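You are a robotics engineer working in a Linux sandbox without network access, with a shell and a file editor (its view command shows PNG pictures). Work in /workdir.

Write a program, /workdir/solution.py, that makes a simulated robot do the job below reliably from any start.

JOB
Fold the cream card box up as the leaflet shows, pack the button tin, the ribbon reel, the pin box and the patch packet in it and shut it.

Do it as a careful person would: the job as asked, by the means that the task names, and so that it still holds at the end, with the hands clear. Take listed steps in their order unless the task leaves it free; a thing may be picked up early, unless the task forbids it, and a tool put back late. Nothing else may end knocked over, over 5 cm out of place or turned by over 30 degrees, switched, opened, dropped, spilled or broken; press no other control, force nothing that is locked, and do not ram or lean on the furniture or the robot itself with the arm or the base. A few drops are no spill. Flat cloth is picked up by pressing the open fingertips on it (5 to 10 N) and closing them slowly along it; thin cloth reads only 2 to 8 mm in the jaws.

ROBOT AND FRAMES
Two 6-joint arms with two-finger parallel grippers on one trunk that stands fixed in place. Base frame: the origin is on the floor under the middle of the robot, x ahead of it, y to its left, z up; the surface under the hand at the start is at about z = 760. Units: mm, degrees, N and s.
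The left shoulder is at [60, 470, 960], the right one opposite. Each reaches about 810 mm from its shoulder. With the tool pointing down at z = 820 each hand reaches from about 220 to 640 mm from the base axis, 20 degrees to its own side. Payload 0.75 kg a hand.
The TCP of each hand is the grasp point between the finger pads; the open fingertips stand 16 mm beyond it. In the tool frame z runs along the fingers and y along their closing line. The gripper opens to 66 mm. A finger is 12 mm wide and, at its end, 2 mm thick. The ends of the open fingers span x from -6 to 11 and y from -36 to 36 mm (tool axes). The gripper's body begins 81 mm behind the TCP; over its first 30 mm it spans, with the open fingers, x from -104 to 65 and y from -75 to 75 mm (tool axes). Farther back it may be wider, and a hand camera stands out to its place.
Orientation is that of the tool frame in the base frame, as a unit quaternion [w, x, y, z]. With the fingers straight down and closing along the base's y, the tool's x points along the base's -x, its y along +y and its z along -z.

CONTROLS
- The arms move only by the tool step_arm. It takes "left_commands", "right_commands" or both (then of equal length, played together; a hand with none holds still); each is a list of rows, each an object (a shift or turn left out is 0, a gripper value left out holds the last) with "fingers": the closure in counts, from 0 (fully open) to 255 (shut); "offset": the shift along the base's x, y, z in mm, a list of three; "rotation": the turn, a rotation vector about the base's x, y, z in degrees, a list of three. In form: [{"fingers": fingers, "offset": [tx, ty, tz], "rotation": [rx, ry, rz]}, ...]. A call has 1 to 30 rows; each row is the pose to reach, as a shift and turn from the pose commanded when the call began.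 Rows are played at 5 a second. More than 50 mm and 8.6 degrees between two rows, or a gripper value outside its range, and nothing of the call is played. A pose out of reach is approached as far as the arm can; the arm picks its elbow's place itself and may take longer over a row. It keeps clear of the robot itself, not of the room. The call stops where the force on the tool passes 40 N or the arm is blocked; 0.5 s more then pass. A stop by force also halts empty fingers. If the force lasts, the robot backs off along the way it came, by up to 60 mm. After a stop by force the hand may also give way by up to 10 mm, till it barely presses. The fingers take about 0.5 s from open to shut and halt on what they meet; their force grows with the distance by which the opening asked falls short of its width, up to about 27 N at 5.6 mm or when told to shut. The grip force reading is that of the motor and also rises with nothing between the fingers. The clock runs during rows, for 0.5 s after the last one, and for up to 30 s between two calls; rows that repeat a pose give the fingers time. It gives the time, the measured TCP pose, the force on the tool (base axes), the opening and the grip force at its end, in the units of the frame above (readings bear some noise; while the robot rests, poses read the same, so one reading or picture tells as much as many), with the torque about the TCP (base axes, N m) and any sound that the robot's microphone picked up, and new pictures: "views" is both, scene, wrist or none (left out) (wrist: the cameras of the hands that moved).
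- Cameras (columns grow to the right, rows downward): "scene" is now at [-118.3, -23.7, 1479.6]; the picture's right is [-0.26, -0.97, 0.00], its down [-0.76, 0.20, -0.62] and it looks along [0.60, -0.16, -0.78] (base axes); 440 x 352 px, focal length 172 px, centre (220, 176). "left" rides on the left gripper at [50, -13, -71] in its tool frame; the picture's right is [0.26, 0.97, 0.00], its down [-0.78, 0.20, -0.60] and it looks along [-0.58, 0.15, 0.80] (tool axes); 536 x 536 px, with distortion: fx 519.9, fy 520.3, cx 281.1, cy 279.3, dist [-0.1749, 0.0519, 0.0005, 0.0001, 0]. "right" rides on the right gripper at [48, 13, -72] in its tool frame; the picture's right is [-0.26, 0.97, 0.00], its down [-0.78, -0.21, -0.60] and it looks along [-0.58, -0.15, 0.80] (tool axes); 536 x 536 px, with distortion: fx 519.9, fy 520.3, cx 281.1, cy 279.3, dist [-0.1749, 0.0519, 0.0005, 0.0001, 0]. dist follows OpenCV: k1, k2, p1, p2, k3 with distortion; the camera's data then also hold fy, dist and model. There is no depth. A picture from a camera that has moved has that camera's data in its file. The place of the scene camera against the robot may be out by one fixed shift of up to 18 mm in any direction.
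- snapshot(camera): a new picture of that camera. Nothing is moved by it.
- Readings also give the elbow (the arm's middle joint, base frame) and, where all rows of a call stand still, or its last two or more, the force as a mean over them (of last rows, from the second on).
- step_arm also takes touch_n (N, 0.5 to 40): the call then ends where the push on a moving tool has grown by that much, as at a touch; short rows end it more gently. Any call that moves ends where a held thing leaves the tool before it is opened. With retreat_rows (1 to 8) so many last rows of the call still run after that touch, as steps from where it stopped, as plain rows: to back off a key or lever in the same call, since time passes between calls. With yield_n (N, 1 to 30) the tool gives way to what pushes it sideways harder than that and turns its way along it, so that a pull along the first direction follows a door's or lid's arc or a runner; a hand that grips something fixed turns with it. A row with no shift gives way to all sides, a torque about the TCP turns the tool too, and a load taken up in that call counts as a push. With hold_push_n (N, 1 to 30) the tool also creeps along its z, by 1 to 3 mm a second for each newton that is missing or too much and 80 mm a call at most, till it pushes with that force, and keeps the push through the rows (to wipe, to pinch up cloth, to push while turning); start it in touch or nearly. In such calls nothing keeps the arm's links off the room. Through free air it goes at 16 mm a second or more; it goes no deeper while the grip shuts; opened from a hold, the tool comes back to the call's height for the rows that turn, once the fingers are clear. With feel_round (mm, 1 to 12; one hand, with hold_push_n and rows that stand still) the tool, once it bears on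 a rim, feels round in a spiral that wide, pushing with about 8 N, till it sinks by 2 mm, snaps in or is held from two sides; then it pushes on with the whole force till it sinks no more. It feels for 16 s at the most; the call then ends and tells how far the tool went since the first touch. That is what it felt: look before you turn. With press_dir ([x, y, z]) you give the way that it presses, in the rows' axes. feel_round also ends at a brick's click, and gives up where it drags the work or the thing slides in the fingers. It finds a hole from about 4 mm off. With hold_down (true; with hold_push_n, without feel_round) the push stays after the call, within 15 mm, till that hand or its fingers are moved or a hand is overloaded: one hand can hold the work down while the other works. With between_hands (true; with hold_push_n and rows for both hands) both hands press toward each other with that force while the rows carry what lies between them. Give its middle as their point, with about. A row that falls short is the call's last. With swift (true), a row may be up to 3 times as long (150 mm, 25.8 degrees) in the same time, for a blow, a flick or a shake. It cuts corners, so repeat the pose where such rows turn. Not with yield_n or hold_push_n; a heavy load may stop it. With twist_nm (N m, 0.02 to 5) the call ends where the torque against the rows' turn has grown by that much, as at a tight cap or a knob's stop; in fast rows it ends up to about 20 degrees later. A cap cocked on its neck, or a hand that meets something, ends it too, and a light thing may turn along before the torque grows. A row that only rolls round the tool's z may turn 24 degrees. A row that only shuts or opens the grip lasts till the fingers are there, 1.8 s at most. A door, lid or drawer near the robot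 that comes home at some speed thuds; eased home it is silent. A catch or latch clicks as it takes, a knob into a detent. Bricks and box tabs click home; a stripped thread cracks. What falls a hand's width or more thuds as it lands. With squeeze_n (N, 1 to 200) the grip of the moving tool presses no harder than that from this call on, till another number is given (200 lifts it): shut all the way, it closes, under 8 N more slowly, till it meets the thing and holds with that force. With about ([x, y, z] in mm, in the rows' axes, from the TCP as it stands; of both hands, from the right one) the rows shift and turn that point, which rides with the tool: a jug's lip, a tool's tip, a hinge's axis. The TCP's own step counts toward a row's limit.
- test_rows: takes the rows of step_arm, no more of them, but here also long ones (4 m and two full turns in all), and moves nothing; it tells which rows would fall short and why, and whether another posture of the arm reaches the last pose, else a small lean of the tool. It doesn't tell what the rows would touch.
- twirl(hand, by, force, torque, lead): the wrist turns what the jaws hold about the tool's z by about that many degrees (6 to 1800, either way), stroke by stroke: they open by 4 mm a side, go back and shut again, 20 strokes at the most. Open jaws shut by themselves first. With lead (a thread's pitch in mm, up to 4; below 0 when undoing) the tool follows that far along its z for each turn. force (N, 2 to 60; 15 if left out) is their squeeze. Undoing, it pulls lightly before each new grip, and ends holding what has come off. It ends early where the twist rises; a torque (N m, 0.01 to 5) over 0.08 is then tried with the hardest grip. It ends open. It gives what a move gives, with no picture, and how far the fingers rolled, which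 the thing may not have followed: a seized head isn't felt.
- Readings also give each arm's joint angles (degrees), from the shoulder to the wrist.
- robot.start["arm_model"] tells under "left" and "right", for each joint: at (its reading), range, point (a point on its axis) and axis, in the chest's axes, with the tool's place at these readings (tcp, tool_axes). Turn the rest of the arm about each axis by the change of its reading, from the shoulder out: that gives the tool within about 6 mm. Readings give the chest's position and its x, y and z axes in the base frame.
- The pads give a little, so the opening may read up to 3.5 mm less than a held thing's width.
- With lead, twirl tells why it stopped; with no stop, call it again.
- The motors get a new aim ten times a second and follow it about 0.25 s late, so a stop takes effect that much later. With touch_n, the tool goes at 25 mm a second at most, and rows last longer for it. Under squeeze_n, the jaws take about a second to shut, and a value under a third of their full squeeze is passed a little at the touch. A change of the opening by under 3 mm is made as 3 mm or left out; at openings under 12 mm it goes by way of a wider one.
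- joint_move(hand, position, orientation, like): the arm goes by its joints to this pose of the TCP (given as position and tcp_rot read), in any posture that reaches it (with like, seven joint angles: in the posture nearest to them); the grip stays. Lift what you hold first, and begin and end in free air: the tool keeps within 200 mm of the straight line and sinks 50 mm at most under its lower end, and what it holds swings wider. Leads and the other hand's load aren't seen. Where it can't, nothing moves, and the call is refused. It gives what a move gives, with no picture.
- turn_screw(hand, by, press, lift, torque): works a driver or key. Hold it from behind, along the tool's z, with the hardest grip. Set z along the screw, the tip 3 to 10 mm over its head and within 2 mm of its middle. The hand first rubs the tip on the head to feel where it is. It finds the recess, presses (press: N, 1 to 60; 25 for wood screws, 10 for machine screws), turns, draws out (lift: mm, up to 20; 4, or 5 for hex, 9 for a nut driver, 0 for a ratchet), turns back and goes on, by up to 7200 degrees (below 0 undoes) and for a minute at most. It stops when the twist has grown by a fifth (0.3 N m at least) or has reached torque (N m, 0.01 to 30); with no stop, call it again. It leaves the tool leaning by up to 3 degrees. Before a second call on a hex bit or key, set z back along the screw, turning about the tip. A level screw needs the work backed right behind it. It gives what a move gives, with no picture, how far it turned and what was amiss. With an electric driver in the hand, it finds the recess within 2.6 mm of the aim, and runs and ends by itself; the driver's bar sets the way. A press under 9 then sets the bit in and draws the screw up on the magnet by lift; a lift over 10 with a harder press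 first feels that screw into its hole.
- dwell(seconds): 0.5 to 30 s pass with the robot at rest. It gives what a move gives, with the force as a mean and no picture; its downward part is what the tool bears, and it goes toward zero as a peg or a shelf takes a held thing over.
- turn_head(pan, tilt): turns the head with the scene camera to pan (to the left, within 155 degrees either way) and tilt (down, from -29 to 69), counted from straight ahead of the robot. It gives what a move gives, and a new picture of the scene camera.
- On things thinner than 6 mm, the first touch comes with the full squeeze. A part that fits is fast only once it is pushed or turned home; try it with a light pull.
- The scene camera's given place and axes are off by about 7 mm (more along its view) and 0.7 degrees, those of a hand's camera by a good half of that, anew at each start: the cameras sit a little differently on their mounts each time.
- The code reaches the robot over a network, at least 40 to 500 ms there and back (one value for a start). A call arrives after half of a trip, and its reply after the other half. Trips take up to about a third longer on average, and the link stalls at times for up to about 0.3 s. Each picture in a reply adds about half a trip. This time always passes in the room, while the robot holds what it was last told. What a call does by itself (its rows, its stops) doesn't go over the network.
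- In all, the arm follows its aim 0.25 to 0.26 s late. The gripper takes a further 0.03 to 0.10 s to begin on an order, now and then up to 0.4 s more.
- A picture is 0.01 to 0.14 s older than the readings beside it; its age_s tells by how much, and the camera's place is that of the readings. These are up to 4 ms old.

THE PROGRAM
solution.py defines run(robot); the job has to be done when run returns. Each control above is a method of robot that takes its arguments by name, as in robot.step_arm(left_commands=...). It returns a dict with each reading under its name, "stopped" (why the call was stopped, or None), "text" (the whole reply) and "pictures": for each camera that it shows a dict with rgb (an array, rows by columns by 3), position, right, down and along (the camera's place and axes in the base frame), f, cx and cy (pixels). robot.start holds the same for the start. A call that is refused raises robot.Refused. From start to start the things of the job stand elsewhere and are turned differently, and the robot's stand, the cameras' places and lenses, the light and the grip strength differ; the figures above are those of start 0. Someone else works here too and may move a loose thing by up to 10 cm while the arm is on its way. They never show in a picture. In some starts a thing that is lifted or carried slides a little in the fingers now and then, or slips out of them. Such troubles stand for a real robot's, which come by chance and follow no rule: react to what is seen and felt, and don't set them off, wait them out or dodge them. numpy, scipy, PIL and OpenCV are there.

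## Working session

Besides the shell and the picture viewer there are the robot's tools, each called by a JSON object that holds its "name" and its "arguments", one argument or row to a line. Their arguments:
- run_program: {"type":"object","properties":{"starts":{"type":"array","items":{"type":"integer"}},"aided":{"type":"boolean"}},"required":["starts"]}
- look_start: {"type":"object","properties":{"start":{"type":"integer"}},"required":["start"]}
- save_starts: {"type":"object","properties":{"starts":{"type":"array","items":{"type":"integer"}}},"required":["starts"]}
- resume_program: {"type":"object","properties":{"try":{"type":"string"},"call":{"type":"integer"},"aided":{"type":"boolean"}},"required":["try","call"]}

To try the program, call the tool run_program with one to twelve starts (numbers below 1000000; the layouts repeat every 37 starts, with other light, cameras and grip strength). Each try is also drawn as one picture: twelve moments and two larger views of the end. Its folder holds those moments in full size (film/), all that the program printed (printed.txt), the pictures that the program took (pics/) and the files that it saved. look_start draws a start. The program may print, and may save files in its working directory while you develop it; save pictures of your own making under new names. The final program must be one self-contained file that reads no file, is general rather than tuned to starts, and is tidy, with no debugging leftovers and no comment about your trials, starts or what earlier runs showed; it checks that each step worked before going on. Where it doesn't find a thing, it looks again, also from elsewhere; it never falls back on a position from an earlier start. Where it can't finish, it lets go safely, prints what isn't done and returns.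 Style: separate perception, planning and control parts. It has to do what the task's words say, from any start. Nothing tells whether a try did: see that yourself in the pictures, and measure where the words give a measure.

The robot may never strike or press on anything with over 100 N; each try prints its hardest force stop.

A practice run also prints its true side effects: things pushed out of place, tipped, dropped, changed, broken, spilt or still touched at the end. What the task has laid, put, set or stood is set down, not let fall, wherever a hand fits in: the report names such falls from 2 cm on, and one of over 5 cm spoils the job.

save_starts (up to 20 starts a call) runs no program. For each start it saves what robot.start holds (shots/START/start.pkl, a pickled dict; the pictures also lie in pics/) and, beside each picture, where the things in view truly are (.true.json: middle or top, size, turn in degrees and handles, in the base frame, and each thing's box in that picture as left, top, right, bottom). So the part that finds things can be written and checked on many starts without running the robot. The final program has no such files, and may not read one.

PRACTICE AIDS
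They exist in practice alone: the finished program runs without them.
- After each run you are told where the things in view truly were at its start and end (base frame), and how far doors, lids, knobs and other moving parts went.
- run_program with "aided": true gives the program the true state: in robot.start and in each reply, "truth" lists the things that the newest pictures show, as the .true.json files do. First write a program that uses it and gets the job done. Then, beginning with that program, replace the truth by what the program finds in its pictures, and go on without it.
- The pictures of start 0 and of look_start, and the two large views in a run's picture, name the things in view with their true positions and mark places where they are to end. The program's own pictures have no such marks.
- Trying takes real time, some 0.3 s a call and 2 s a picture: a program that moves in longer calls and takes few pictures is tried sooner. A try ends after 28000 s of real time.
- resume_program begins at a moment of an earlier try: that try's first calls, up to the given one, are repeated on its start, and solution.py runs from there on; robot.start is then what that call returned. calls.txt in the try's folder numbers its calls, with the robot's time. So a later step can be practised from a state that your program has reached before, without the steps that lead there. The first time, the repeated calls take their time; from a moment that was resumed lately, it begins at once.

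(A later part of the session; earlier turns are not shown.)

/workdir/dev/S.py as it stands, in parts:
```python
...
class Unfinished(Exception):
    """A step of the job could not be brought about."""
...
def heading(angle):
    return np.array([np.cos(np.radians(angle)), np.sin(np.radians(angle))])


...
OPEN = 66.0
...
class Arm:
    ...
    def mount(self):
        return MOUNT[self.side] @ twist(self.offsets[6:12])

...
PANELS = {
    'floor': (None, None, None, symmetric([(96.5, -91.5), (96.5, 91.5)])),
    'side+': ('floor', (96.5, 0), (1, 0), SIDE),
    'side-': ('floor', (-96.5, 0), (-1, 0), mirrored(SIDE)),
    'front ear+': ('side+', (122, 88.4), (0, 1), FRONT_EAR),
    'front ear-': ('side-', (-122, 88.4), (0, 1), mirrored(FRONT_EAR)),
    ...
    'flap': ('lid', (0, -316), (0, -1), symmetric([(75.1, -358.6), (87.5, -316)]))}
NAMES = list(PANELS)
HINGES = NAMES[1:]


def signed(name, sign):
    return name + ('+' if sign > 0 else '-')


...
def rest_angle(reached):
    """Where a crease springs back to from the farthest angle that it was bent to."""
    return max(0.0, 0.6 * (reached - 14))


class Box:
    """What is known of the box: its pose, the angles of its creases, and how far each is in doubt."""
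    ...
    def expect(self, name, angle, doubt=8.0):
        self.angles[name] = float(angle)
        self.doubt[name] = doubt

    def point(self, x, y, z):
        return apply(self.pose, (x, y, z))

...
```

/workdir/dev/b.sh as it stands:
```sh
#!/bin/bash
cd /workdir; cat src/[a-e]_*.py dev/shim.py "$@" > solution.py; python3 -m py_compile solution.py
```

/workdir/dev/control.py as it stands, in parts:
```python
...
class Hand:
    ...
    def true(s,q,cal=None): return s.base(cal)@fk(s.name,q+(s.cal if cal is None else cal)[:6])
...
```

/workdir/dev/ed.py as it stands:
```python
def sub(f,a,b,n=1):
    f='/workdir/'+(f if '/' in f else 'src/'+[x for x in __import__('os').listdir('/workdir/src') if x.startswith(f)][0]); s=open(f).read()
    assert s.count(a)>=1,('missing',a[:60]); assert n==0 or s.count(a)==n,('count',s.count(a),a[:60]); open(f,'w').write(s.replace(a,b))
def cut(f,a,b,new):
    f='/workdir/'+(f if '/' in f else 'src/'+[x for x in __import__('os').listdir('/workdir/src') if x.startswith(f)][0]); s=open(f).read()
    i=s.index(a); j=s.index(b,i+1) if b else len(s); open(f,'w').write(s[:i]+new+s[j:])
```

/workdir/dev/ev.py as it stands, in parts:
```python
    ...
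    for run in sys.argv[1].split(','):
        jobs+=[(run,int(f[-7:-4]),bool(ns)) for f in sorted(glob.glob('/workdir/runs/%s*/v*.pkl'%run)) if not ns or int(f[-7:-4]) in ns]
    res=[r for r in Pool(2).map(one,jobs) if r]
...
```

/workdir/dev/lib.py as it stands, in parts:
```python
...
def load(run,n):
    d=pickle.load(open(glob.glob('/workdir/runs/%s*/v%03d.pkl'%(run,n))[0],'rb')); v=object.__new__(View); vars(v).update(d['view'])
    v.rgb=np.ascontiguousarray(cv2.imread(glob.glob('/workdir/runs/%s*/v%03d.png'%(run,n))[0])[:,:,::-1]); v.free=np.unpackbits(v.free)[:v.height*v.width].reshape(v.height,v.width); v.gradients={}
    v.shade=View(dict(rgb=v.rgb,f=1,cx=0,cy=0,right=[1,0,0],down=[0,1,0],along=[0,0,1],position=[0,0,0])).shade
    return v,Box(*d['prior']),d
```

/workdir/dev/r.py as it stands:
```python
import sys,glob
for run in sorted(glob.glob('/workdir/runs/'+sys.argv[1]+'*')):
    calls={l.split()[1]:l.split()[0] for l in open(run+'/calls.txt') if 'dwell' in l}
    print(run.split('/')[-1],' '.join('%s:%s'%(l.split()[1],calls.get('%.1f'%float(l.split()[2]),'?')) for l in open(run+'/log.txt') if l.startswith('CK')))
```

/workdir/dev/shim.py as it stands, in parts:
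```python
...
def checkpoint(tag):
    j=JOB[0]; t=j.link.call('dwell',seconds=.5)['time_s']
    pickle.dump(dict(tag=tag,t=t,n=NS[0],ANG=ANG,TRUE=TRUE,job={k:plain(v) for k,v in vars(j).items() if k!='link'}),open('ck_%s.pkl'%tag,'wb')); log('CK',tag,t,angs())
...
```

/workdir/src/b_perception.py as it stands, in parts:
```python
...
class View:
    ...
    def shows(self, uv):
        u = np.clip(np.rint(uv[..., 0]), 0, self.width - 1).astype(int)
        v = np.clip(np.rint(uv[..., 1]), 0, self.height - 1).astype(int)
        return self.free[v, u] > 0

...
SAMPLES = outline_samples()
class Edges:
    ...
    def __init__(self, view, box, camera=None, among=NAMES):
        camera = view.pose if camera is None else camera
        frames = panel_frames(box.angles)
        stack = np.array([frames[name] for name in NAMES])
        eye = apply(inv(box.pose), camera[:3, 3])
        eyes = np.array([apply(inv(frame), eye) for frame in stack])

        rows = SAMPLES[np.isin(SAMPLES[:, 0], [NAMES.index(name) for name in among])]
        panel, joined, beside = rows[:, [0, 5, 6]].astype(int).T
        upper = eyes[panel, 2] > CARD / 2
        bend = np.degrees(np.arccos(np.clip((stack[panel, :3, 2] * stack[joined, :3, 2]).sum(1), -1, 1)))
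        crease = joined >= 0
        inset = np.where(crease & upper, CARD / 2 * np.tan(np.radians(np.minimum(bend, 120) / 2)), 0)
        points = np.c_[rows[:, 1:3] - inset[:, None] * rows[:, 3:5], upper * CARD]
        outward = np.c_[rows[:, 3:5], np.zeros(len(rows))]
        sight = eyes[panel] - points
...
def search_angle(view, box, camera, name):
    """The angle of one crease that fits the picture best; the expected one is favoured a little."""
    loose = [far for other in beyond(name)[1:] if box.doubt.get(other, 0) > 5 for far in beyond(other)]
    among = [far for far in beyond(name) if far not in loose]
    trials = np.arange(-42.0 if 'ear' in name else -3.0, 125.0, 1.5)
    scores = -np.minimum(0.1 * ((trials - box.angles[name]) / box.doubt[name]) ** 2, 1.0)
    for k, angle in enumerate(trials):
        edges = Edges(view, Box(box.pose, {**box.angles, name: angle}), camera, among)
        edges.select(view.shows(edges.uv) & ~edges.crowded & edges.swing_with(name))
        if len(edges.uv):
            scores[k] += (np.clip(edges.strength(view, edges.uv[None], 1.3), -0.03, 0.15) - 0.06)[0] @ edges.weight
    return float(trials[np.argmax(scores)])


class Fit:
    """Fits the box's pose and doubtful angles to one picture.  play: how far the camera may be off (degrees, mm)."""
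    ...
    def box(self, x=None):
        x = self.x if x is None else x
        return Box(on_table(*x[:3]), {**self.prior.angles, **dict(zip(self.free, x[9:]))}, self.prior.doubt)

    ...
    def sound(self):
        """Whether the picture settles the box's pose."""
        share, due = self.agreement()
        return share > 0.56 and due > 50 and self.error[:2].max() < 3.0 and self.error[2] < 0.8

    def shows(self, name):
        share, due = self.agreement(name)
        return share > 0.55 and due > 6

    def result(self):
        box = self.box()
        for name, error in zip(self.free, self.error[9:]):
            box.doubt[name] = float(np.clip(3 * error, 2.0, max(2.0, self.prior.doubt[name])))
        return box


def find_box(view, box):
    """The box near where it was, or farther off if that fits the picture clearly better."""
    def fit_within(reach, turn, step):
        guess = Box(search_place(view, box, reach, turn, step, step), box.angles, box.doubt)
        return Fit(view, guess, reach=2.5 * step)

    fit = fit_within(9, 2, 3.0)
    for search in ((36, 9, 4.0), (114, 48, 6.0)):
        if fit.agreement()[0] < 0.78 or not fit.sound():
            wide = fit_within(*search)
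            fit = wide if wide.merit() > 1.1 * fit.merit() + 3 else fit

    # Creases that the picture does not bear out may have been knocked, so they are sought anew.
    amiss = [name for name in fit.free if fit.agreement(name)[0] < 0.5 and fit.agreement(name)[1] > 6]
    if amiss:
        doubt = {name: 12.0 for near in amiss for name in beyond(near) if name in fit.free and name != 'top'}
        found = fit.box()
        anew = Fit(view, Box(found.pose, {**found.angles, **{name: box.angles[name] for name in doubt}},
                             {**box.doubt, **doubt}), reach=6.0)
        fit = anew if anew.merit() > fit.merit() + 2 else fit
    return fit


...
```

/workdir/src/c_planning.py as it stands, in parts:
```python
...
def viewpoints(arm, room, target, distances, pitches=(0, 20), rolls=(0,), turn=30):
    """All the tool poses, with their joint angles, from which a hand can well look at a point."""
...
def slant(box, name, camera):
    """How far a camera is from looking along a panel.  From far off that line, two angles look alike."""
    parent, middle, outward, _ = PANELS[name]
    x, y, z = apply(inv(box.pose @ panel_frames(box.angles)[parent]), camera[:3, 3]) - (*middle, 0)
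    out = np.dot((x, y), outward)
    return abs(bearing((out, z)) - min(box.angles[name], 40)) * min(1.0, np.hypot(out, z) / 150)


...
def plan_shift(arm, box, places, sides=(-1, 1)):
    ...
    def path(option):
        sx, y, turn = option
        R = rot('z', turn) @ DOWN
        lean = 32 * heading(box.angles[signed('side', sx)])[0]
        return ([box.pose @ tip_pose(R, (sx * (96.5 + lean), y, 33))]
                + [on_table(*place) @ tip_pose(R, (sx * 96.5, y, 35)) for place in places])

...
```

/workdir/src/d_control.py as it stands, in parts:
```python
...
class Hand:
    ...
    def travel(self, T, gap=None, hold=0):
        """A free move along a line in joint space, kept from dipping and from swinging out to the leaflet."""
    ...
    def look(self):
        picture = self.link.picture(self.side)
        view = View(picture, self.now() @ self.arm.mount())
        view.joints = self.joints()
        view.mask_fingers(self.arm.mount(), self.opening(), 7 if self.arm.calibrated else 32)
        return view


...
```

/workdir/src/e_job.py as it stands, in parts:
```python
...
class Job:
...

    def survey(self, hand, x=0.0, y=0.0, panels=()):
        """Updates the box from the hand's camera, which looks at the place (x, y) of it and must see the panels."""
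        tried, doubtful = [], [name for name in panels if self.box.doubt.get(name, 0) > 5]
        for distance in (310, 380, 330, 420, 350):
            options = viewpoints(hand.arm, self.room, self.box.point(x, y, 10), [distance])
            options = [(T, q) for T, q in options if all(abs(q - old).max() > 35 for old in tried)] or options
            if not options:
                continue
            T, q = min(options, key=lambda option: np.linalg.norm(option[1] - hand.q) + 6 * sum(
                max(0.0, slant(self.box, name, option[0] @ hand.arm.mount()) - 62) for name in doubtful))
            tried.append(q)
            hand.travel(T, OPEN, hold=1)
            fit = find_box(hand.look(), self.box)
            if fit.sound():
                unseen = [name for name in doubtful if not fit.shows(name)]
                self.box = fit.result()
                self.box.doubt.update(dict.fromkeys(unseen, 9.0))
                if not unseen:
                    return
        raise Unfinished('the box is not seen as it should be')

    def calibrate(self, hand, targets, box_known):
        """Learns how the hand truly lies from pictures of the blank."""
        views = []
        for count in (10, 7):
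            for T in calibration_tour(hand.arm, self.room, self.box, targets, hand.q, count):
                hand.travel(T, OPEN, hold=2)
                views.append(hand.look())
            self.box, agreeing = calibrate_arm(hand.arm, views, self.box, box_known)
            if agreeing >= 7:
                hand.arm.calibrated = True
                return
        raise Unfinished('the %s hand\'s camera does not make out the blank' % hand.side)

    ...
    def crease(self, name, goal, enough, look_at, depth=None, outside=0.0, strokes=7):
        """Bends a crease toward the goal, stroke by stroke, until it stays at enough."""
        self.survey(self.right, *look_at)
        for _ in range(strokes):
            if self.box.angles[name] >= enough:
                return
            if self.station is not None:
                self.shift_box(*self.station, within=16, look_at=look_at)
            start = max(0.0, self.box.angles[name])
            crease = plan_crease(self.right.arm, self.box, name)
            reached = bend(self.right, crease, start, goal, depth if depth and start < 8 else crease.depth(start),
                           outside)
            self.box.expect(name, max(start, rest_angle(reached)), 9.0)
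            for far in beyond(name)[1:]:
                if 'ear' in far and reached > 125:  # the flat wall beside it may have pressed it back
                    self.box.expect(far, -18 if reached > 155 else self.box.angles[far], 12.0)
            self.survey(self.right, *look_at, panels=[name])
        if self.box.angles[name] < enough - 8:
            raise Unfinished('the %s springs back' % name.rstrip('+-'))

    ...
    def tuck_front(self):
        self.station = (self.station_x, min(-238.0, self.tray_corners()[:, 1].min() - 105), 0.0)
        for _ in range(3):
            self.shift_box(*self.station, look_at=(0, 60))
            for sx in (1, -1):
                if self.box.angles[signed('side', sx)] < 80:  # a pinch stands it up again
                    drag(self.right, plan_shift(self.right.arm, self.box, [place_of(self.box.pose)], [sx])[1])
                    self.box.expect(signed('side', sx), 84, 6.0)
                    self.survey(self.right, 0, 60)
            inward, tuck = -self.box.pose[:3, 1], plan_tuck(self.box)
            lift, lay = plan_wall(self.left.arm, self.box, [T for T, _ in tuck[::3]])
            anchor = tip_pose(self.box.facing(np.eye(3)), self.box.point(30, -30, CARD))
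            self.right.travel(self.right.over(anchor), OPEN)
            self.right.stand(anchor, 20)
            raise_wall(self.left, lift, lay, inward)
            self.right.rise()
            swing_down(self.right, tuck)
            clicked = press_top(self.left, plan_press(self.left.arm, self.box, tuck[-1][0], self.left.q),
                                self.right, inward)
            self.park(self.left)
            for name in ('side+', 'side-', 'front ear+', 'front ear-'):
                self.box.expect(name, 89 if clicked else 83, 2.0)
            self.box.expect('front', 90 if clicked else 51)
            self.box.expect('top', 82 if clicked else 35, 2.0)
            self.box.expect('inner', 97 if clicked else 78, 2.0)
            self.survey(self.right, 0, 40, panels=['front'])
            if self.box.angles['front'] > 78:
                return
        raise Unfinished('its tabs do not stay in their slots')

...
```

```bash
cd /workdir; f(){ cut -c1-150 | sed 's/(the readings.*//'; }; echo == 30; tail -16 runs/074_start30/log.txt | f; for s in 5 7; do echo == $s; sed -n '/CK fold_ears/,$p' runs/074_start$s/log.txt | f; done; for s in 3 33; do echo == $s; tail -4 runs/074_start$s/log.txt | f; done
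```

```text
== 30
 t160 r v14 [464 -405 -7] [3 0 -1] 0.83/212 s-=72(-0 0.7)
  bend 72->162 d42 lean 0
 t190 r v15 [466 -405 -6] [3 -0 -0] 0.85/218 s-=84(+0 0.7)
 t209 r v16 [408 -312 -0] [3 -0 -0] 0.94/157 
 t249 cal left [-0.3 -0.3 -0.2 1.0 1.4 -0.2 -0.3 -0.1 -0.1 3.8 1.4 4.4] [2.8 -0.3 -0.2]
 t269 r v27 [407 -312 -0] [2 -0 -0] 0.92/119 
  bend 0->50 d8 lean -16
 t302 r v28 [404 -314 -0] [2 0 -0] 0.79/183 s+=23(-0 0.8) s-=84(-58 0.6) fe-=-22(+10 0.2)
  bend 23->83 d13 lean -16
 t340 r v29 [386 -317 1] [2 0 0] 0.80/256 s+=42(-1 1.0) s-=83(+36 0.6) fe-=-22(-19 0.6)
 t357 r v30 [354 -315 3] [1 0 0] 0.95/184 s-=84(+35 0.0) fe-=-22(-19 0.0)
 t376 r v31 [340 -315 4] [2 -0 -0] 0.99/178 s-=84(+35 0.0) fe-=-22(-20 0.0)
 t395 r v32 [340 -315 3] [2 -0 -1] 1.00/178 s-=75(+44 0.0) fe-=-22(-20 0.0)
 t414 r v33 [340 -315 4] [2 -0 -0] 0.99/178 s-=75(+44 0.0) fe-=-22(-20 0.0)
FAIL Unfinished('the box does not go where it is drawn') [('fold_sides', 1469), ('crease', 1449), ('shift_box', 1440)]
END 413.6 fe-=-22 s-=75 be-=-22 s+=40
== 5
CK fold_ears 704.7 s-=73 fe-=81 be-=74 s+=65 fe+=76 be+=81
 t707 r v41 [377 -222 -2] [-7 6 0] 0.84/204 
 t723 r v42 [389 -246 0] [-7 6 0] 0.79/205 
  bend 0->55 d10 lean 0
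 t768 r v43 [387 -256 1] [-6 5 1] 0.72/247 inner=15(+1 1.0)
  bend 16->76 d13 lean 0
 t804 r v44 [386 -260 1] [-6 6 0] 0.71/267 inner=28(+3 1.0)
  bend 31->96 d18 lean 0
 t834 r v45 [384 -264 1] [-6 5 0] 0.70/342 top=4(-4 0.9) inner=45(+4 0.9)
 t855 r v46 [387 -244 0] [-8 5 0] 0.80/252 top=4(-4 1.0)
  bend 47->157 d25 lean 0
 t890 r v47 [383 -245 -0] [-9 5 1] 0.61/306 top=4(-4 0.7) inner=81(+4 0.7)
CK crease_hem 894.5 s-=84 fe-=81 top=4 inner=81 be-=73 s+=65 fe+=76 be+=81
 t896 r v48 [383 -245 -0] [-9 5 1] 0.61/365 top=4(-4 0.7) inner=81(+4 0.7)
  bend 0->50 d6 lean 0
 t934 r v49 [384 -247 -0] [-6 5 1] 0.67/334 front=21(+2 0.7) top=4(-4 0.6)
  bend 23->78 d6 lean 0
 t976 r v50 [380 -250 0] [-8 5 0] 0.66/328 front=33(+1 0.7) top=4(-4 0.6)
CK crease_front 982.6 s-=81 fe-=81 front=33 top=4 inner=80 be-=73 s+=65 fe+=76 be+=81
 t1003 r v51 [386 -241 -0] [-10 2 1] 0.70/363 top=4(-4 0.7) inner=80(+4 0.7)
 t1026 r v52 [388 -239 -0] [-6 5 -0] 0.65/377 be-=73(+4 0.2) top=4(-4 0.6) inner=80(+4 0.5)
 t1207 r v55(x3) [413 -300 7] [-6 5 0] 0.77/506 front=26(-20 0.6) top=3(+31 0.8) inner=72(+5 0.9)
 t1234 r v56 [388 -240 -1] [-8 3 0] 0.79/346 top=3(+30 0.8) inner=72(-28 0.8)
 t1255 r v57 [392 -240 -0] [-5 3 1] 0.68/370 fe+=75(-18 0.0) front=25(-4 0.8) top=3(+27 0.7) inner=72(-25 0.7)
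 t1413 r v59(x2) [395 -296 1] [-6 6 0] 0.67/364 front=20(-14 0.6) top=4(+29 0.7)
 t1440 r v60 [389 -239 -0] [-8 3 1] 0.76/352 top=4(+25 0.8) inner=80(-23 0.8)
 t1462 r v61 [392 -240 0] [-5 4 0] 0.69/370 fe+=58(-10 0.2) front=18(-4 0.8) top=4(+23 0.8) inner=80(-20 0.7)
  STOP row 3 (left hand):   at 44 N 
 t1613 r v64(x3) [394 -299 2] [-7 5 0] 0.70/496 front=10(-5 0.6) top=1(+36 0.5) inner=80(-32 0.5)
FAIL Unfinished('its tabs do not stay in their slots') [('tuck_front', 1520)]
END 1612.9 s-=81 fe-=81 front=10 top=1 inner=80 be-=72 s+=63 fe+=46 be+=80
== 7
CK fold_ears 616.6 fe-=82 s-=70 fe+=77 be-=78 s+=67 be+=79
 t619 r v40 [396 -270 -1] [-9 -1 -0] 0.85/198 
  bend 0->55 d10 lean 0
 t653 r v41 [396 -275 -1] [-7 -2 0] 0.78/236 top=7(-7 1.0) inner=10(+5 1.0)
  bend 15->80 d13 lean 0
 t688 r v42 [392 -282 0] [-9 -2 0] 0.79/270 top=8(-8 0.8) inner=24(+9 0.9)
  bend 33->153 d19 lean 0
 t718 r v43 [389 -278 0] [-10 3 -1] 0.76/318 fe-=82(+6 0.5) top=10(-10 1.0) inner=72(+16 1.0)
CK crease_hem 722.1 fe-=82 top=10 inner=72 s-=70 fe+=77 be-=78 s+=67 be+=79
 t723 r v44 [391 -282 0] [-8 -1 -1] 0.79/354 top=10(-10 0.8) inner=72(+10 0.8)
  bend 0->50 d6 lean 0
 t753 r v45 [389 -286 0] [-10 -1 -1] 0.75/336 front=12(-1 0.6) top=10(-10 0.6) inner=73(+7 0.6)
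 t773 r v46 [400 -275 -0] [-8 -2 -0] 0.81/334 top=10(-10 0.9) inner=72(+9 0.9)
  bend 12->62 d1 lean 0
 t808 r v47 [400 -274 -0] [-7 1 -0] 0.76/338 front=29(+2 0.7) top=10(-10 0.6) inner=73(+8 0.6)
  bend 31->84 d10 lean 0
 t841 r v48 [400 -276 0] [-7 -1 0] 0.70/372 front=45(-3 0.7) top=10(-10 0.9) inner=64(+18 0.9)
CK crease_front 846.6 fe-=82 front=45 top=10 inner=64 s-=81 fe+=77 be-=77 s+=71 be+=79
 t866 r v49 [400 -239 -1] [-8 -3 -1] 0.74/412 top=10(-10 0.8) inner=64(+11 0.8)
 t884 r v50 [403 -238 -1] [-6 -2 0] 0.69/348 top=10(-10 0.5) inner=64(+9 0.5)
 t1038 r v54(x4) [409 -306 3] [-9 -1 0] 0.80/412 front=13(+13 0.8) top=-1(+35 0.8) inner=72(-47 0.8)
 t1056 r v55 [399 -240 -1] [-9 -3 0] 0.65/376 front=13(+11 0.5) top=-1(+36 0.6) inner=72(-33 0.6)
 t1075 r v56 [399 -238 -1] [-7 -2 -0] 0.77/299 front=12(+9 0.7) top=-1(+35 0.8) inner=72(-39 0.8)
  STOP row 2 (right hand):  at 41 N 
 t1240 r v59(x3) [400 -300 -1] [-13 -5 -0] 0.81/358 s-=84(-5 0.8) be-=76(-4 0.5) front=27(-6 0.8) top=2(+35 0.8) inner=73(-29 0.8)
 t1269 r v60 [398 -236 -1] [-10 -1 0] 0.76/356 be-=76(-4 0.0) top=2(+32 0.7) inner=72(-30 0.7)
 t1288 r v61 [399 -239 -1] [-7 -3 -0] 0.83/342 top=2(+32 0.8) inner=72(-31 0.9)
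 t1447 r v63(x2) [395 -236 -1] [-9 -1 -0] 0.77/408 front=13(-15 0.6) top=1(+32 0.6) inner=69(-20 0.6)
FAIL Unfinished('its tabs do not stay in their slots') [('tuck_front', 1520)]
END 1446.6 fe-=73 front=13 top=1 inner=69 s-=85 fe+=48 be-=76 s+=77 be+=78
== 3
  SOUND heard: click, click
 t1140 r v56(x5) [382 -231 -2] [-5 2 0] 0.63/374 fe+=90(-7 0.0) fe-=90(-8 0.2) front=90(-7 0.4) inner=96(+5 0.4)
FAIL Unfinished('the box is not seen as it should be') [('tuck_front', 1517), ('survey', 1575), ('survey', 1382)]
END 1140.0 front=90 top=83 inner=96 fe-=90 fe+=90 s-=89 s+=89 be-=77 be+=77
== 33
  SOUND heard: click, click
 t1127 r v55(x5) [389 -232 -1] [-2 7 1] 0.60/414 fe+=90(-6 0.5) fe-=90(-6 0.4) front=90(-1 0.4) inner=96(+7 0.5)
FAIL Unfinished('the box is not seen as it should be') [('tuck_front', 1517), ('survey', 1575), ('survey', 1382)]
END 1127.1 s-=89 fe-=90 front=90 top=83 inner=96 be-=73 s+=89 fe+=90 be+=84
```

```bash
cd /workdir/dev; cat > p1.py <<'E'
from ed import *
sub('b',"""    trials = np.arange(-42.0 if 'ear' in name else -3.0, 125.0, 1.5)
""","""    trials = np.arange(-42.0 if 'ear' in name else -3.0, 110.0, 1.5)
    trials = trials[abs(trials - np.clip(box.angles[name], 0, 100)) < 3.2 * box.doubt[name]] if 'ear' not in name else trials
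""")
sub('b',"doubt = {name: 12.0 for near","doubt = {name: 7.0 for near")
sub('e',"self.box.expect(name, max(start, rest_angle(reached)), 9.0)","self.box.expect(name, max(start, rest_angle(reached)), 15.0)")
E
python3 p1.py; OMP_NUM_THREADS=1 python3 ev.py 074_start3/ 52 53 54; cp ../v/a.png ../v/b.png
```

```text
0 of 0Traceback (most recent call last):
  File "/workdir/dev/ev.py", line 23, in <module>
    if ns: montage([r[2] for r in res],min(3,len(res)))
           ~~~~~~~^^^^^^^^^^^^^^^^^^^^^^^^^^^^^^^^^^^^^
  File "/workdir/dev/lib.py", line 10, in montage
    while len(ims)%cols: ims.append(ims[0]*0)
          ~~~~~~~~^~~~~
ZeroDivisionError: integer modulo by zero
```

View /workdir/v/a.png

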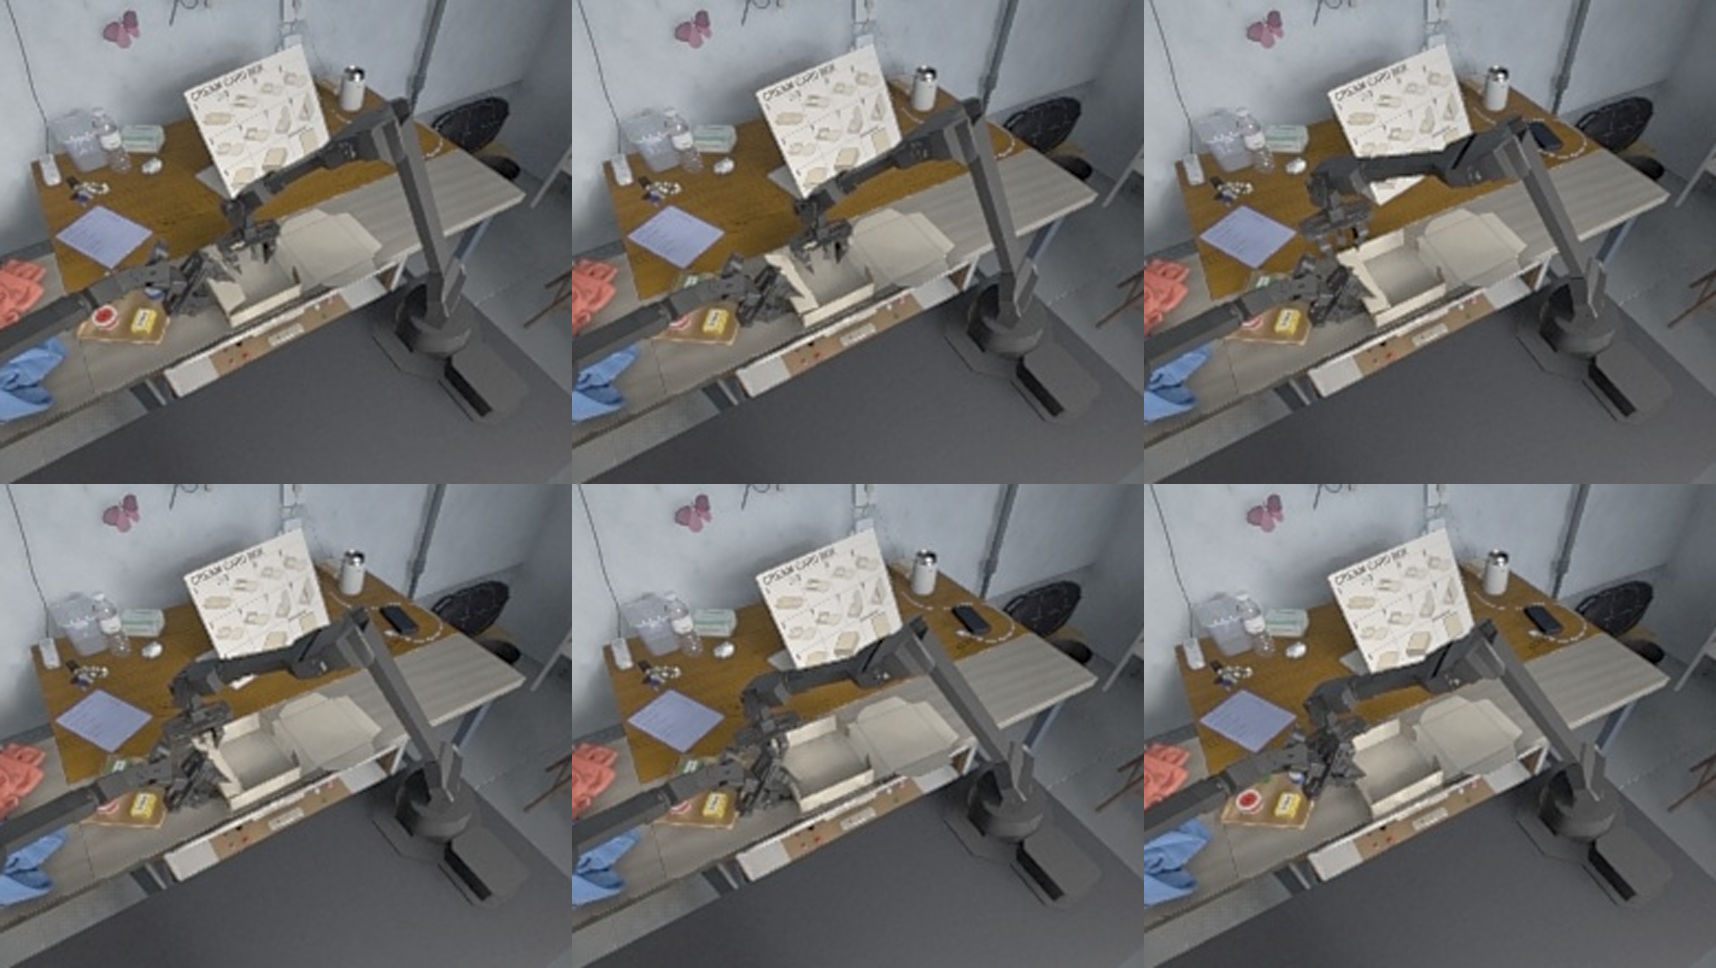

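```bash
cd /workdir/dev; sed -i "s#runs/%s\*/v#runs/%s/v#g" ev.py lib.py; OMP_NUM_THREADS=1 python3 ev.py 074_start3 52 53 54
```

```text
074_start3 52 [-5.7  2.1  0.1] 0.68/317 fe+=90(-6 p89 0.34/13) fe-=90(-7 p89 0.49/13) 4.0s
074_start3 53 [-4.7 -0.5  0.1] 0.60/446 fe+=90(-11 p82 0.35/38) fe-=90(-12 p83 0.44/31) inner=98(+10 p97 0.72/29) 4.7s
074_start3 54 [-6.1 -0.8  0. ] 0.68/462 fe+=90(-9 p78 0.34/31) inner=97(+10 p107 0.53/31) 4.7s
3 of 3
```

View /workdir/v/a.png

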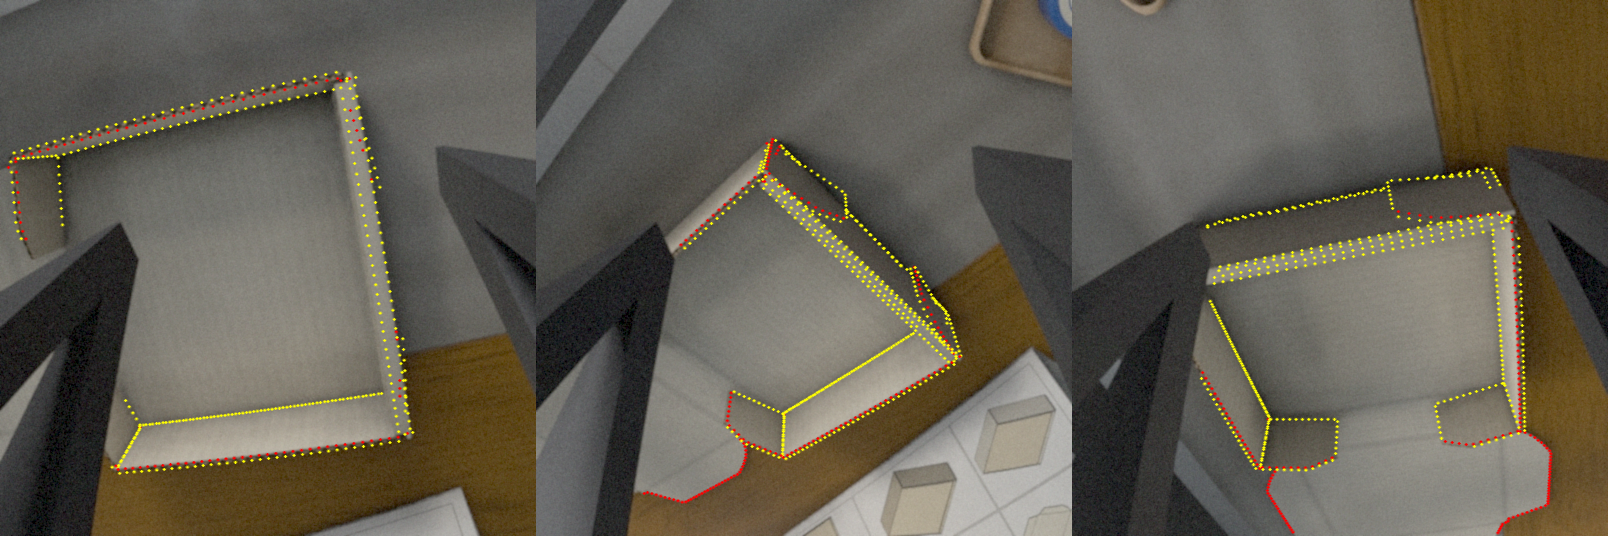

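```bash
cd /workdir/dev; cat > p1.py <<'E'
from ed import *
sub('b',"""        rows = SAMPLES[np.isin""","""        if box.angles['top'] + box.angles['inner'] > 170:  # the inner wall covers them
            among = [name for name in among if 'front ear' not in name]
        rows = SAMPLES[np.isin""")
sub('a',"""    def point(self, x, y, z):""","""    def but(self, angles, doubt=0.0):
        \"\"\"The same box with some creases at other angles.\"\"\"
        return Box(self.pose, {**self.angles, **angles}, {**self.doubt, **dict.fromkeys(angles, doubt)})

    def point(self, x, y, z):""")
sub('a',"""NAMES = list(PANELS)
""","""NAMES = list(PANELS)
TUCKED = {'side+': 89.0, 'side-': 89.0, 'front ear+': 89.6, 'front ear-': 89.6, 'front': 89.5, 'top': 84.0, 'inner': 95.0}
""")
cut('e',"    def survey(","    def calibrate",'''    def survey(self, hand, x=0.0, y=0.0, panels=(), or_else=()):
        """Updates the box from the hand's camera, which looks at the place (x, y) of it and must see the panels.

        or_else lists other states that the box may be in.
        """
        tried, doubtful = [], [name for name in panels if self.box.doubt.get(name, 0) > 5]
        for distance in (310, 380, 330, 420, 350):
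            options = viewpoints(hand.arm, self.room, self.box.point(x, y, 10), [distance])
            options = [(T, q) for T, q in options if all(abs(q - old).max() > 35 for old in tried)] or options
            if not options:
                continue
            T, q = min(options, key=lambda option: np.linalg.norm(option[1] - hand.q) + 6 * sum(
                max(0.0, slant(self.box, name, option[0] @ hand.arm.mount()) - 62) for name in doubtful))
            tried.append(q)
            hand.travel(T, OPEN, hold=1)
            view = hand.look()
            fit = max((find_box(view, box) for box in (self.box, *or_else)), key=Fit.merit)
            if fit.sound():
                unseen = [name for name in doubtful if not fit.shows(name)]
                self.box = fit.result()
                self.box.doubt.update(dict.fromkeys(unseen, 12.0))
                if not unseen:
                    return
        raise Unfinished('the box is not seen as it should be')

''')
cut('e',"            for name in ('side+', 'side-', 'front ear+'","            if self.box.angles['front'] > 78","""            sprung = self.box.but({'side+': 82, 'side-': 82, 'front ear+': 80, 'front ear-': 80, 'inner': 80}, 6.0)
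            sprung.expect('front', 40, 15.0)
            self.box, other = (self.box.but(TUCKED), sprung)[::1 if clicked else -1]
            self.survey(self.right, 0, 40, or_else=[other])
""")
sub('c',"lean = 32 * heading(box.angles[signed('side', sx)])[0]","lean = 32 * heading(min(90.0, box.angles[signed('side', sx)]))[0]")
E
python3 p1.py; cd ..; python3 dev/r.py 074; cat > dev/x1.py <<'E'
def setup(job):
    OPT['keys']=['side-','side+','front ear-','front ear+','front','top','inner']
    f=globals()['raise_wall']; g=globals()['press_top']
    def rw(*a): checkpoint('anchored'); OPT['trace']=1; OPT['cams']=('scene',); f(*a)
    def pt(*a): raise Unfinished('x')
    globals()['raise_wall']=rw; globals()['press_top']=pt
    n=globals()['note']
    globals()['note']=lambda h,t,keys=None,cams=(): n(h,t,keys,('scene',) if h.side=='left' else ('right',))
E
dev/b.sh dev/x1.py
```

```text
074_start3 find_work:26 fold_sides:220 fold_ears:313 crease_hem:422 crease_front:466
074_start30 find_work:25
074_start33 find_work:26 fold_sides:209 fold_ears:294 crease_hem:403 crease_front:445
074_start5 find_work:25 fold_sides:266 fold_ears:364 crease_hem:462 crease_front:503
074_start7 find_work:27 fold_sides:244 fold_ears:347 crease_hem:411 crease_front:480
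074_start9 find_work:27 fold_sides:202 fold_ears:289 crease_hem:374 crease_front:423 tuck_front:533
```

{"name": "resume_program", "arguments": {
  "try": "074_start7",
  "call": 480,
  "aided": true
}}

```text
start 7: the program ran to its end; ended at 967 s after 89 calls; force stops 1, the hardest at 40 N; side effects: kit front is still touched; kit inner is still touched; picture: runs/075_start7/film.png
truly, at the start (base frame, mm): cream card box middle [445.0, -350.0, 762.0], turned 180.0 degrees; button tin middle [412.0, 126.0, 774.0], turned -17.0 degrees; cream card box inside top [445.0, -352.0, 763.0], turned 180.0 degrees; ribbon reel middle [470.0, 18.0, 774.0], turned -17.0 degrees; pin box middle [495.0, 101.0, 773.0], turned -17.0 degrees; patch packet middle [387.0, 43.0, 774.0], turned -17.0 degrees; wooden tray middle [441.0, 72.0, 766.0], turned -17.0 degrees; cream card box right front ear middle [323.0, -233.0, 761.0], turned to 0.0 degrees (shut 90.0, open 0.0); cream card box front wall middle [445.0, -233.0, 761.0], turned to 0.0 degrees (shut 90.0, open 0.0); cream card box wall top middle [445.0, -204.0, 761.0], turned to -0.0 degrees (shut 90.0, open 0.0); cream card box inner wall middle [445.0, -176.0, 761.0], turned to -0.0 degrees (shut 90.0, open 0.0); cream card box right side middle [323.0, -350.0, 762.0], turned to 0.0 degrees (shut 90.0, open 0.0); cream card box left front ear middle [567.0, -233.0, 762.0], turned to 0.0 degrees (shut 90.0, open 0.0); cream card box right back ear middle [323.0, -467.0, 762.0], turned to -0.0 degrees (shut 90.0, open 0.0); cream card box left side middle [567.0, -350.0, 762.0], turned to 0.0 degrees (shut 90.0, open 0.0); blue shorts middle [369.0, 341.0, 791.0], its own corners (two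 of the hem, then the upper outer ends) [[320.0, 357.0, 761.0], [362.0, 241.0, 761.0], [403.0, 290.0, 761.0], [400.0, 335.0, 761.0]], the middle of its top edge [462.0, 371.0, 765.0], 26% lying open
truly, at the end (base frame, mm): cream card box middle [403.0, -237.0, 765.0], turned -179.0 degrees; button tin middle [412.0, 126.0, 774.0], turned -17.0 degrees; cream card box inside top [403.0, -239.0, 766.0], turned -179.0 degrees; ribbon reel middle [470.0, 18.0, 774.0], turned -17.0 degrees; pin box middle [495.0, 101.0, 773.0], turned -17.0 degrees; patch packet middle [387.0, 43.0, 774.0], turned -17.0 degrees; cream card box inner wall middle [401.0, -153.0, 795.0], turned to 121.6 degrees (shut 90.0, open 0.0); cream card box front wall middle [401.0, -146.0, 791.0], turned to 90.5 degrees (shut 90.0, open 0.0); cream card box wall top middle [401.0, -149.0, 819.0], turned to 53.6 degrees (shut 90.0, open 0.0); cream card box left side middle [501.0, -235.0, 791.0], turned to 87.6 degrees (shut 90.0, open 0.0); cream card box right side middle [306.0, -239.0, 789.0], turned to 87.6 degrees (shut 90.0, open 0.0); cream card box left back ear middle [475.0, -329.0, 791.0], turned to 79.0 degrees (shut 90.0, open 0.0); cream card box right back ear middle [335.0, -333.0, 790.0], turned to 77.1 degrees (shut 90.0, open 0.0); cream card box back wall middle [406.0, -354.0, 763.0], turned to 0.0 degrees (shut 90.0, open 0.0); wooden tray middle [441.0, 72.0, 766.0], turned -17.0 degrees; handwritten list middle [694.0, 77.0, 760.0], its own corners [[567.0, 91.0, 760.0], [638.0, -38.0, 760.0], [822.0, 62.0, 760.0], [751.0, 192.0, 760.0]], 100% lying open
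truly, parts that move: cream card box right front ear turns from 90 (shut) to 0 (open) degrees: 0 at the start, -36.6 to 148.7 on the way, 90.4 at the end; cream card box front wall turns from 90 (shut) to 0 (open) degrees: 0 at the start, -0.1 to 93.9 on the way, 90.5 at the end; cream card box wall top turns from 90 (shut) to 0 (open) degrees: -0 at the start, -0 to 53.6 on the way, 53.6 at the end; cream card box inner wall turns from 90 (shut) to 0 (open) degrees: -0 at the start, -0 to 139.3 on the way, 121.6 at the end; cream card box right side turns from 90 (shut) to 0 (open) degrees: 0 at the start, 0 to 149.4 on the way, 87.6 at the end; cream card box left front ear turns from 90 (shut) to 0 (open) degrees: 0 at the start, -50.9 to 144.5 on the way, 89.6 at the end; cream card box right back ear turns from 90 (shut) to 0 (open) degrees: -0 at the start, -36.6 to 142.1 on the way, 77.1 at the end; cream card box left side turns from 90 (shut) to 0 (open) degrees: 0 at the start, 0 to 153.9 on the way, 87.6 at the end
FAIL x
```

```bash
cd /workdir; cut -c1-150 runs/075_start7/log.txt; cat > dev/mo.py <<'E'
import sys,glob,cv2,numpy as np
run,pat=sys.argv[1:3]; crop=[int(x) for x in sys.argv[3].split(',')] if len(sys.argv)>3 and ',' in sys.argv[3] else None
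fs=sorted(glob.glob('/workdir/runs/%s*/d*%s*.jpg'%(run,pat)))
if len(sys.argv)>4: fs=[fs[int(i)] for i in sys.argv[4:]]
ims=[]
for f in fs:
    im=cv2.imread(f)
    if crop: im=im[crop[1]:crop[3],crop[0]:crop[2]]
    im=cv2.resize(im,(440,int(440*im.shape[0]/im.shape[1])),interpolation=cv2.INTER_CUBIC); cv2.putText(im,f.split('/')[-1][:-4],(4,14),0,.45,(0,255,255),1); ims.append(im)
c=min(3,len(ims))
while len(ims)%c: ims.append(ims[0]*0)
cv2.imwrite('/workdir/v/a.png',np.vstack([np.hstack(ims[i:i+c]) for i in range(0,len(ims),c)]))
E
python3 dev/mo.py 075 scene 110,130,290,270 0 1 2 3 5 6
```

```text
RESUME /workdir/runs/074_start7/ck_crease_front.pkl
 t864 r v49 [399 -241 -1] [-9 -3 0] 0.74/406 top=10(-10 0.7) inner=64(+11 0.7)
 t883 r v50 [401 -238 -1] [-7 -2 0] 0.68/348 top=10(-10 0.5) inner=64(+9 0.5)
CK anchored 900.9 inner=64 top=10 fe-=82 front=44 s-=85 fe+=80 s+=84 be-=77 be+=79
   s1 l [-68 122 19] [-54 79 67] F [-2 3 1] g65.9/0 [6 2 -0] inner=64 top=10 fe-=82 front=44 s-=85 fe+=80 s+=84
   s9 l [-72 94 40] [-58 50 87] F [3 -2 -1] g65.9/0 [6 2 -0] inner=64 top=10 fe-=90 front=90 s-=83 fe+=90 s+=81
   s5 l [-63 95 37] [-53 63 72] F [-2 4 0] g49.0/1 [6 2 -0] inner=70 top=10 fe-=89 front=87 s-=83 fe+=89 s+=81
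   s9 l [-61 94 31] [-50 60 69] F [-2 5 2] g52.2/1 [6 2 -0] inner=70 top=10 fe-=89 front=88 s-=83 fe+=89 s+=81
   s6 l [-62 93 24] [-52 60 60] F [2 4 3] g49.6/1 [6 2 -0] inner=77 top=10 fe-=90 front=90 s-=83 fe+=90 s+=81
   s2 l [-65 93 16] [-55 61 50] F [-1 6 4] g47.7/1 [6 2 -0] inner=95 top=13 fe-=90 front=90 s-=83 fe+=91 s+=81
   s3 l [-65 93 15] [-55 62 46] F [-1 6 7] g45.1/2 [6 2 -0] inner=101 top=14 fe-=90 front=90 s-=83 fe+=90 s+=81
   p-13 r [29 -64 1] [29 2 1] F [1 1 13] g65.9/0 [6 2 -0] inner=102 top=14 fe-=90 front=90 s-=83 fe+=90 s+=82
   p-4 r [24 -66 3] [25 -0 2] F [3 2 -1] g65.9/0 [4 0 -0] inner=104 top=14 fe-=90 front=89 s-=83 fe+=90 s+=82
   s5 r [57 49 71] [57 101 71] F [3 2 -0] g51.8/0 [4 0 -0] inner=106 top=14 fe-=90 front=89 s-=83 fe+=90 s+=82
   s2 r [58 49 59] [57 101 59] F [-1 -0 1] g51.8/0 [4 0 -0] inner=106 top=14 fe-=90 front=89 s-=83 fe+=90 s+=82
   s2 r [57 50 44] [57 99 44] F [-1 -0 1] g48.6/0 [4 0 -0] inner=107 top=14 fe-=90 front=89 s-=83 fe+=90 s+=82
   s2 r [57 54 38] [57 97 38] F [-2 -2 3] g42.9/0 [4 0 -0] inner=108 top=15 fe-=90 front=89 s-=83 fe+=90 s+=83
   s3 r [61 64 28] [61 96 29] F [6 4 4] g31.7/4 [8 2 3] inner=120 top=18 fe-=90 front=90 s-=85 fe+=90 s+=85
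   s2 r [60 69 24] [60 95 24] F [-4 -3 7] g25.9/2 [6 -1 3] inner=126 top=23 fe-=90 front=90 s-=86 fe+=90 s+=86
   s8 r [55 78 13] [55 96 13] F [4 2 7] g17.6/6 [2 1 3] inner=124 top=45 fe-=90 front=90 s-=87 fe+=90 s+=87
   s4 r [56 83 16] [56 95 16] F [-4 -4 0] g11.8/6 [2 1 2] inner=122 top=54 fe-=90 front=90 s-=88 fe+=90 s+=88
FAIL Unfinished('x') [('tuck_front', 1521), ('pt', 1651)]
END 966.6 inner=122 top=54 fe-=90 front=90 s-=88 fe+=90 s+=88 be-=77 be+=79
```

View /workdir/v/a.png

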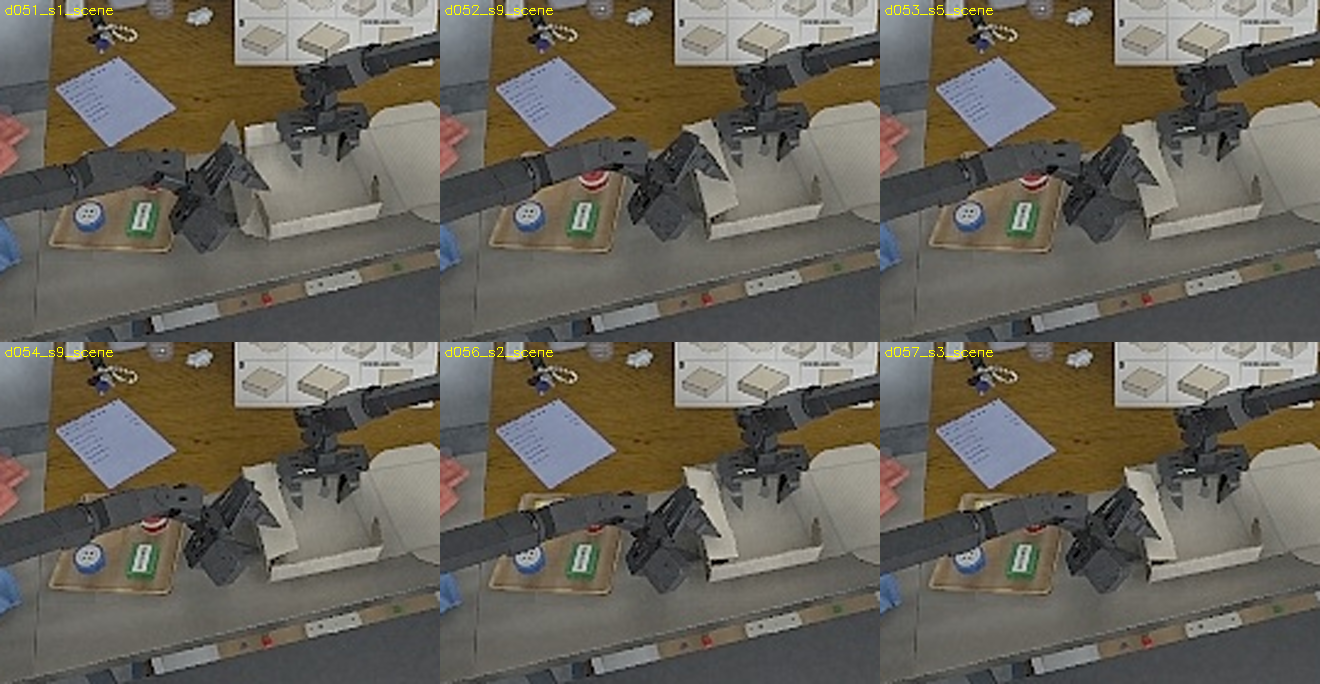

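```bash
cd /workdir; python3 - <<'E'
import glob,json
for f in glob.glob('shots/7/pics/*scene*.true.json'):
    d=json.load(open(f)); d=d if isinstance(d,list) else d['things']
    print([(t['name'],[round(x) for x in t.get('centre',t.get('top',[]))]) for t in d if 'cream' not in t['name']])
E
ls runs/074_start7/film
```

```text
[('button tin', [412, 126, 774]), ('ribbon reel', [470, 18, 774]), ('pin box', [495, 101, 773]), ('patch packet', [387, 43, 774]), ('wooden tray', [441, 72, 766]), ('blue shorts', [369, 341, 791])]
00_0s.png
01_56s.png
02_98s.png
03_164s.png
04_230s.png
05_359s.png
06_493s.png
07_714s.png
08_836s.png
09_1038s.png
10_1220s.png
11_1447s.png
```

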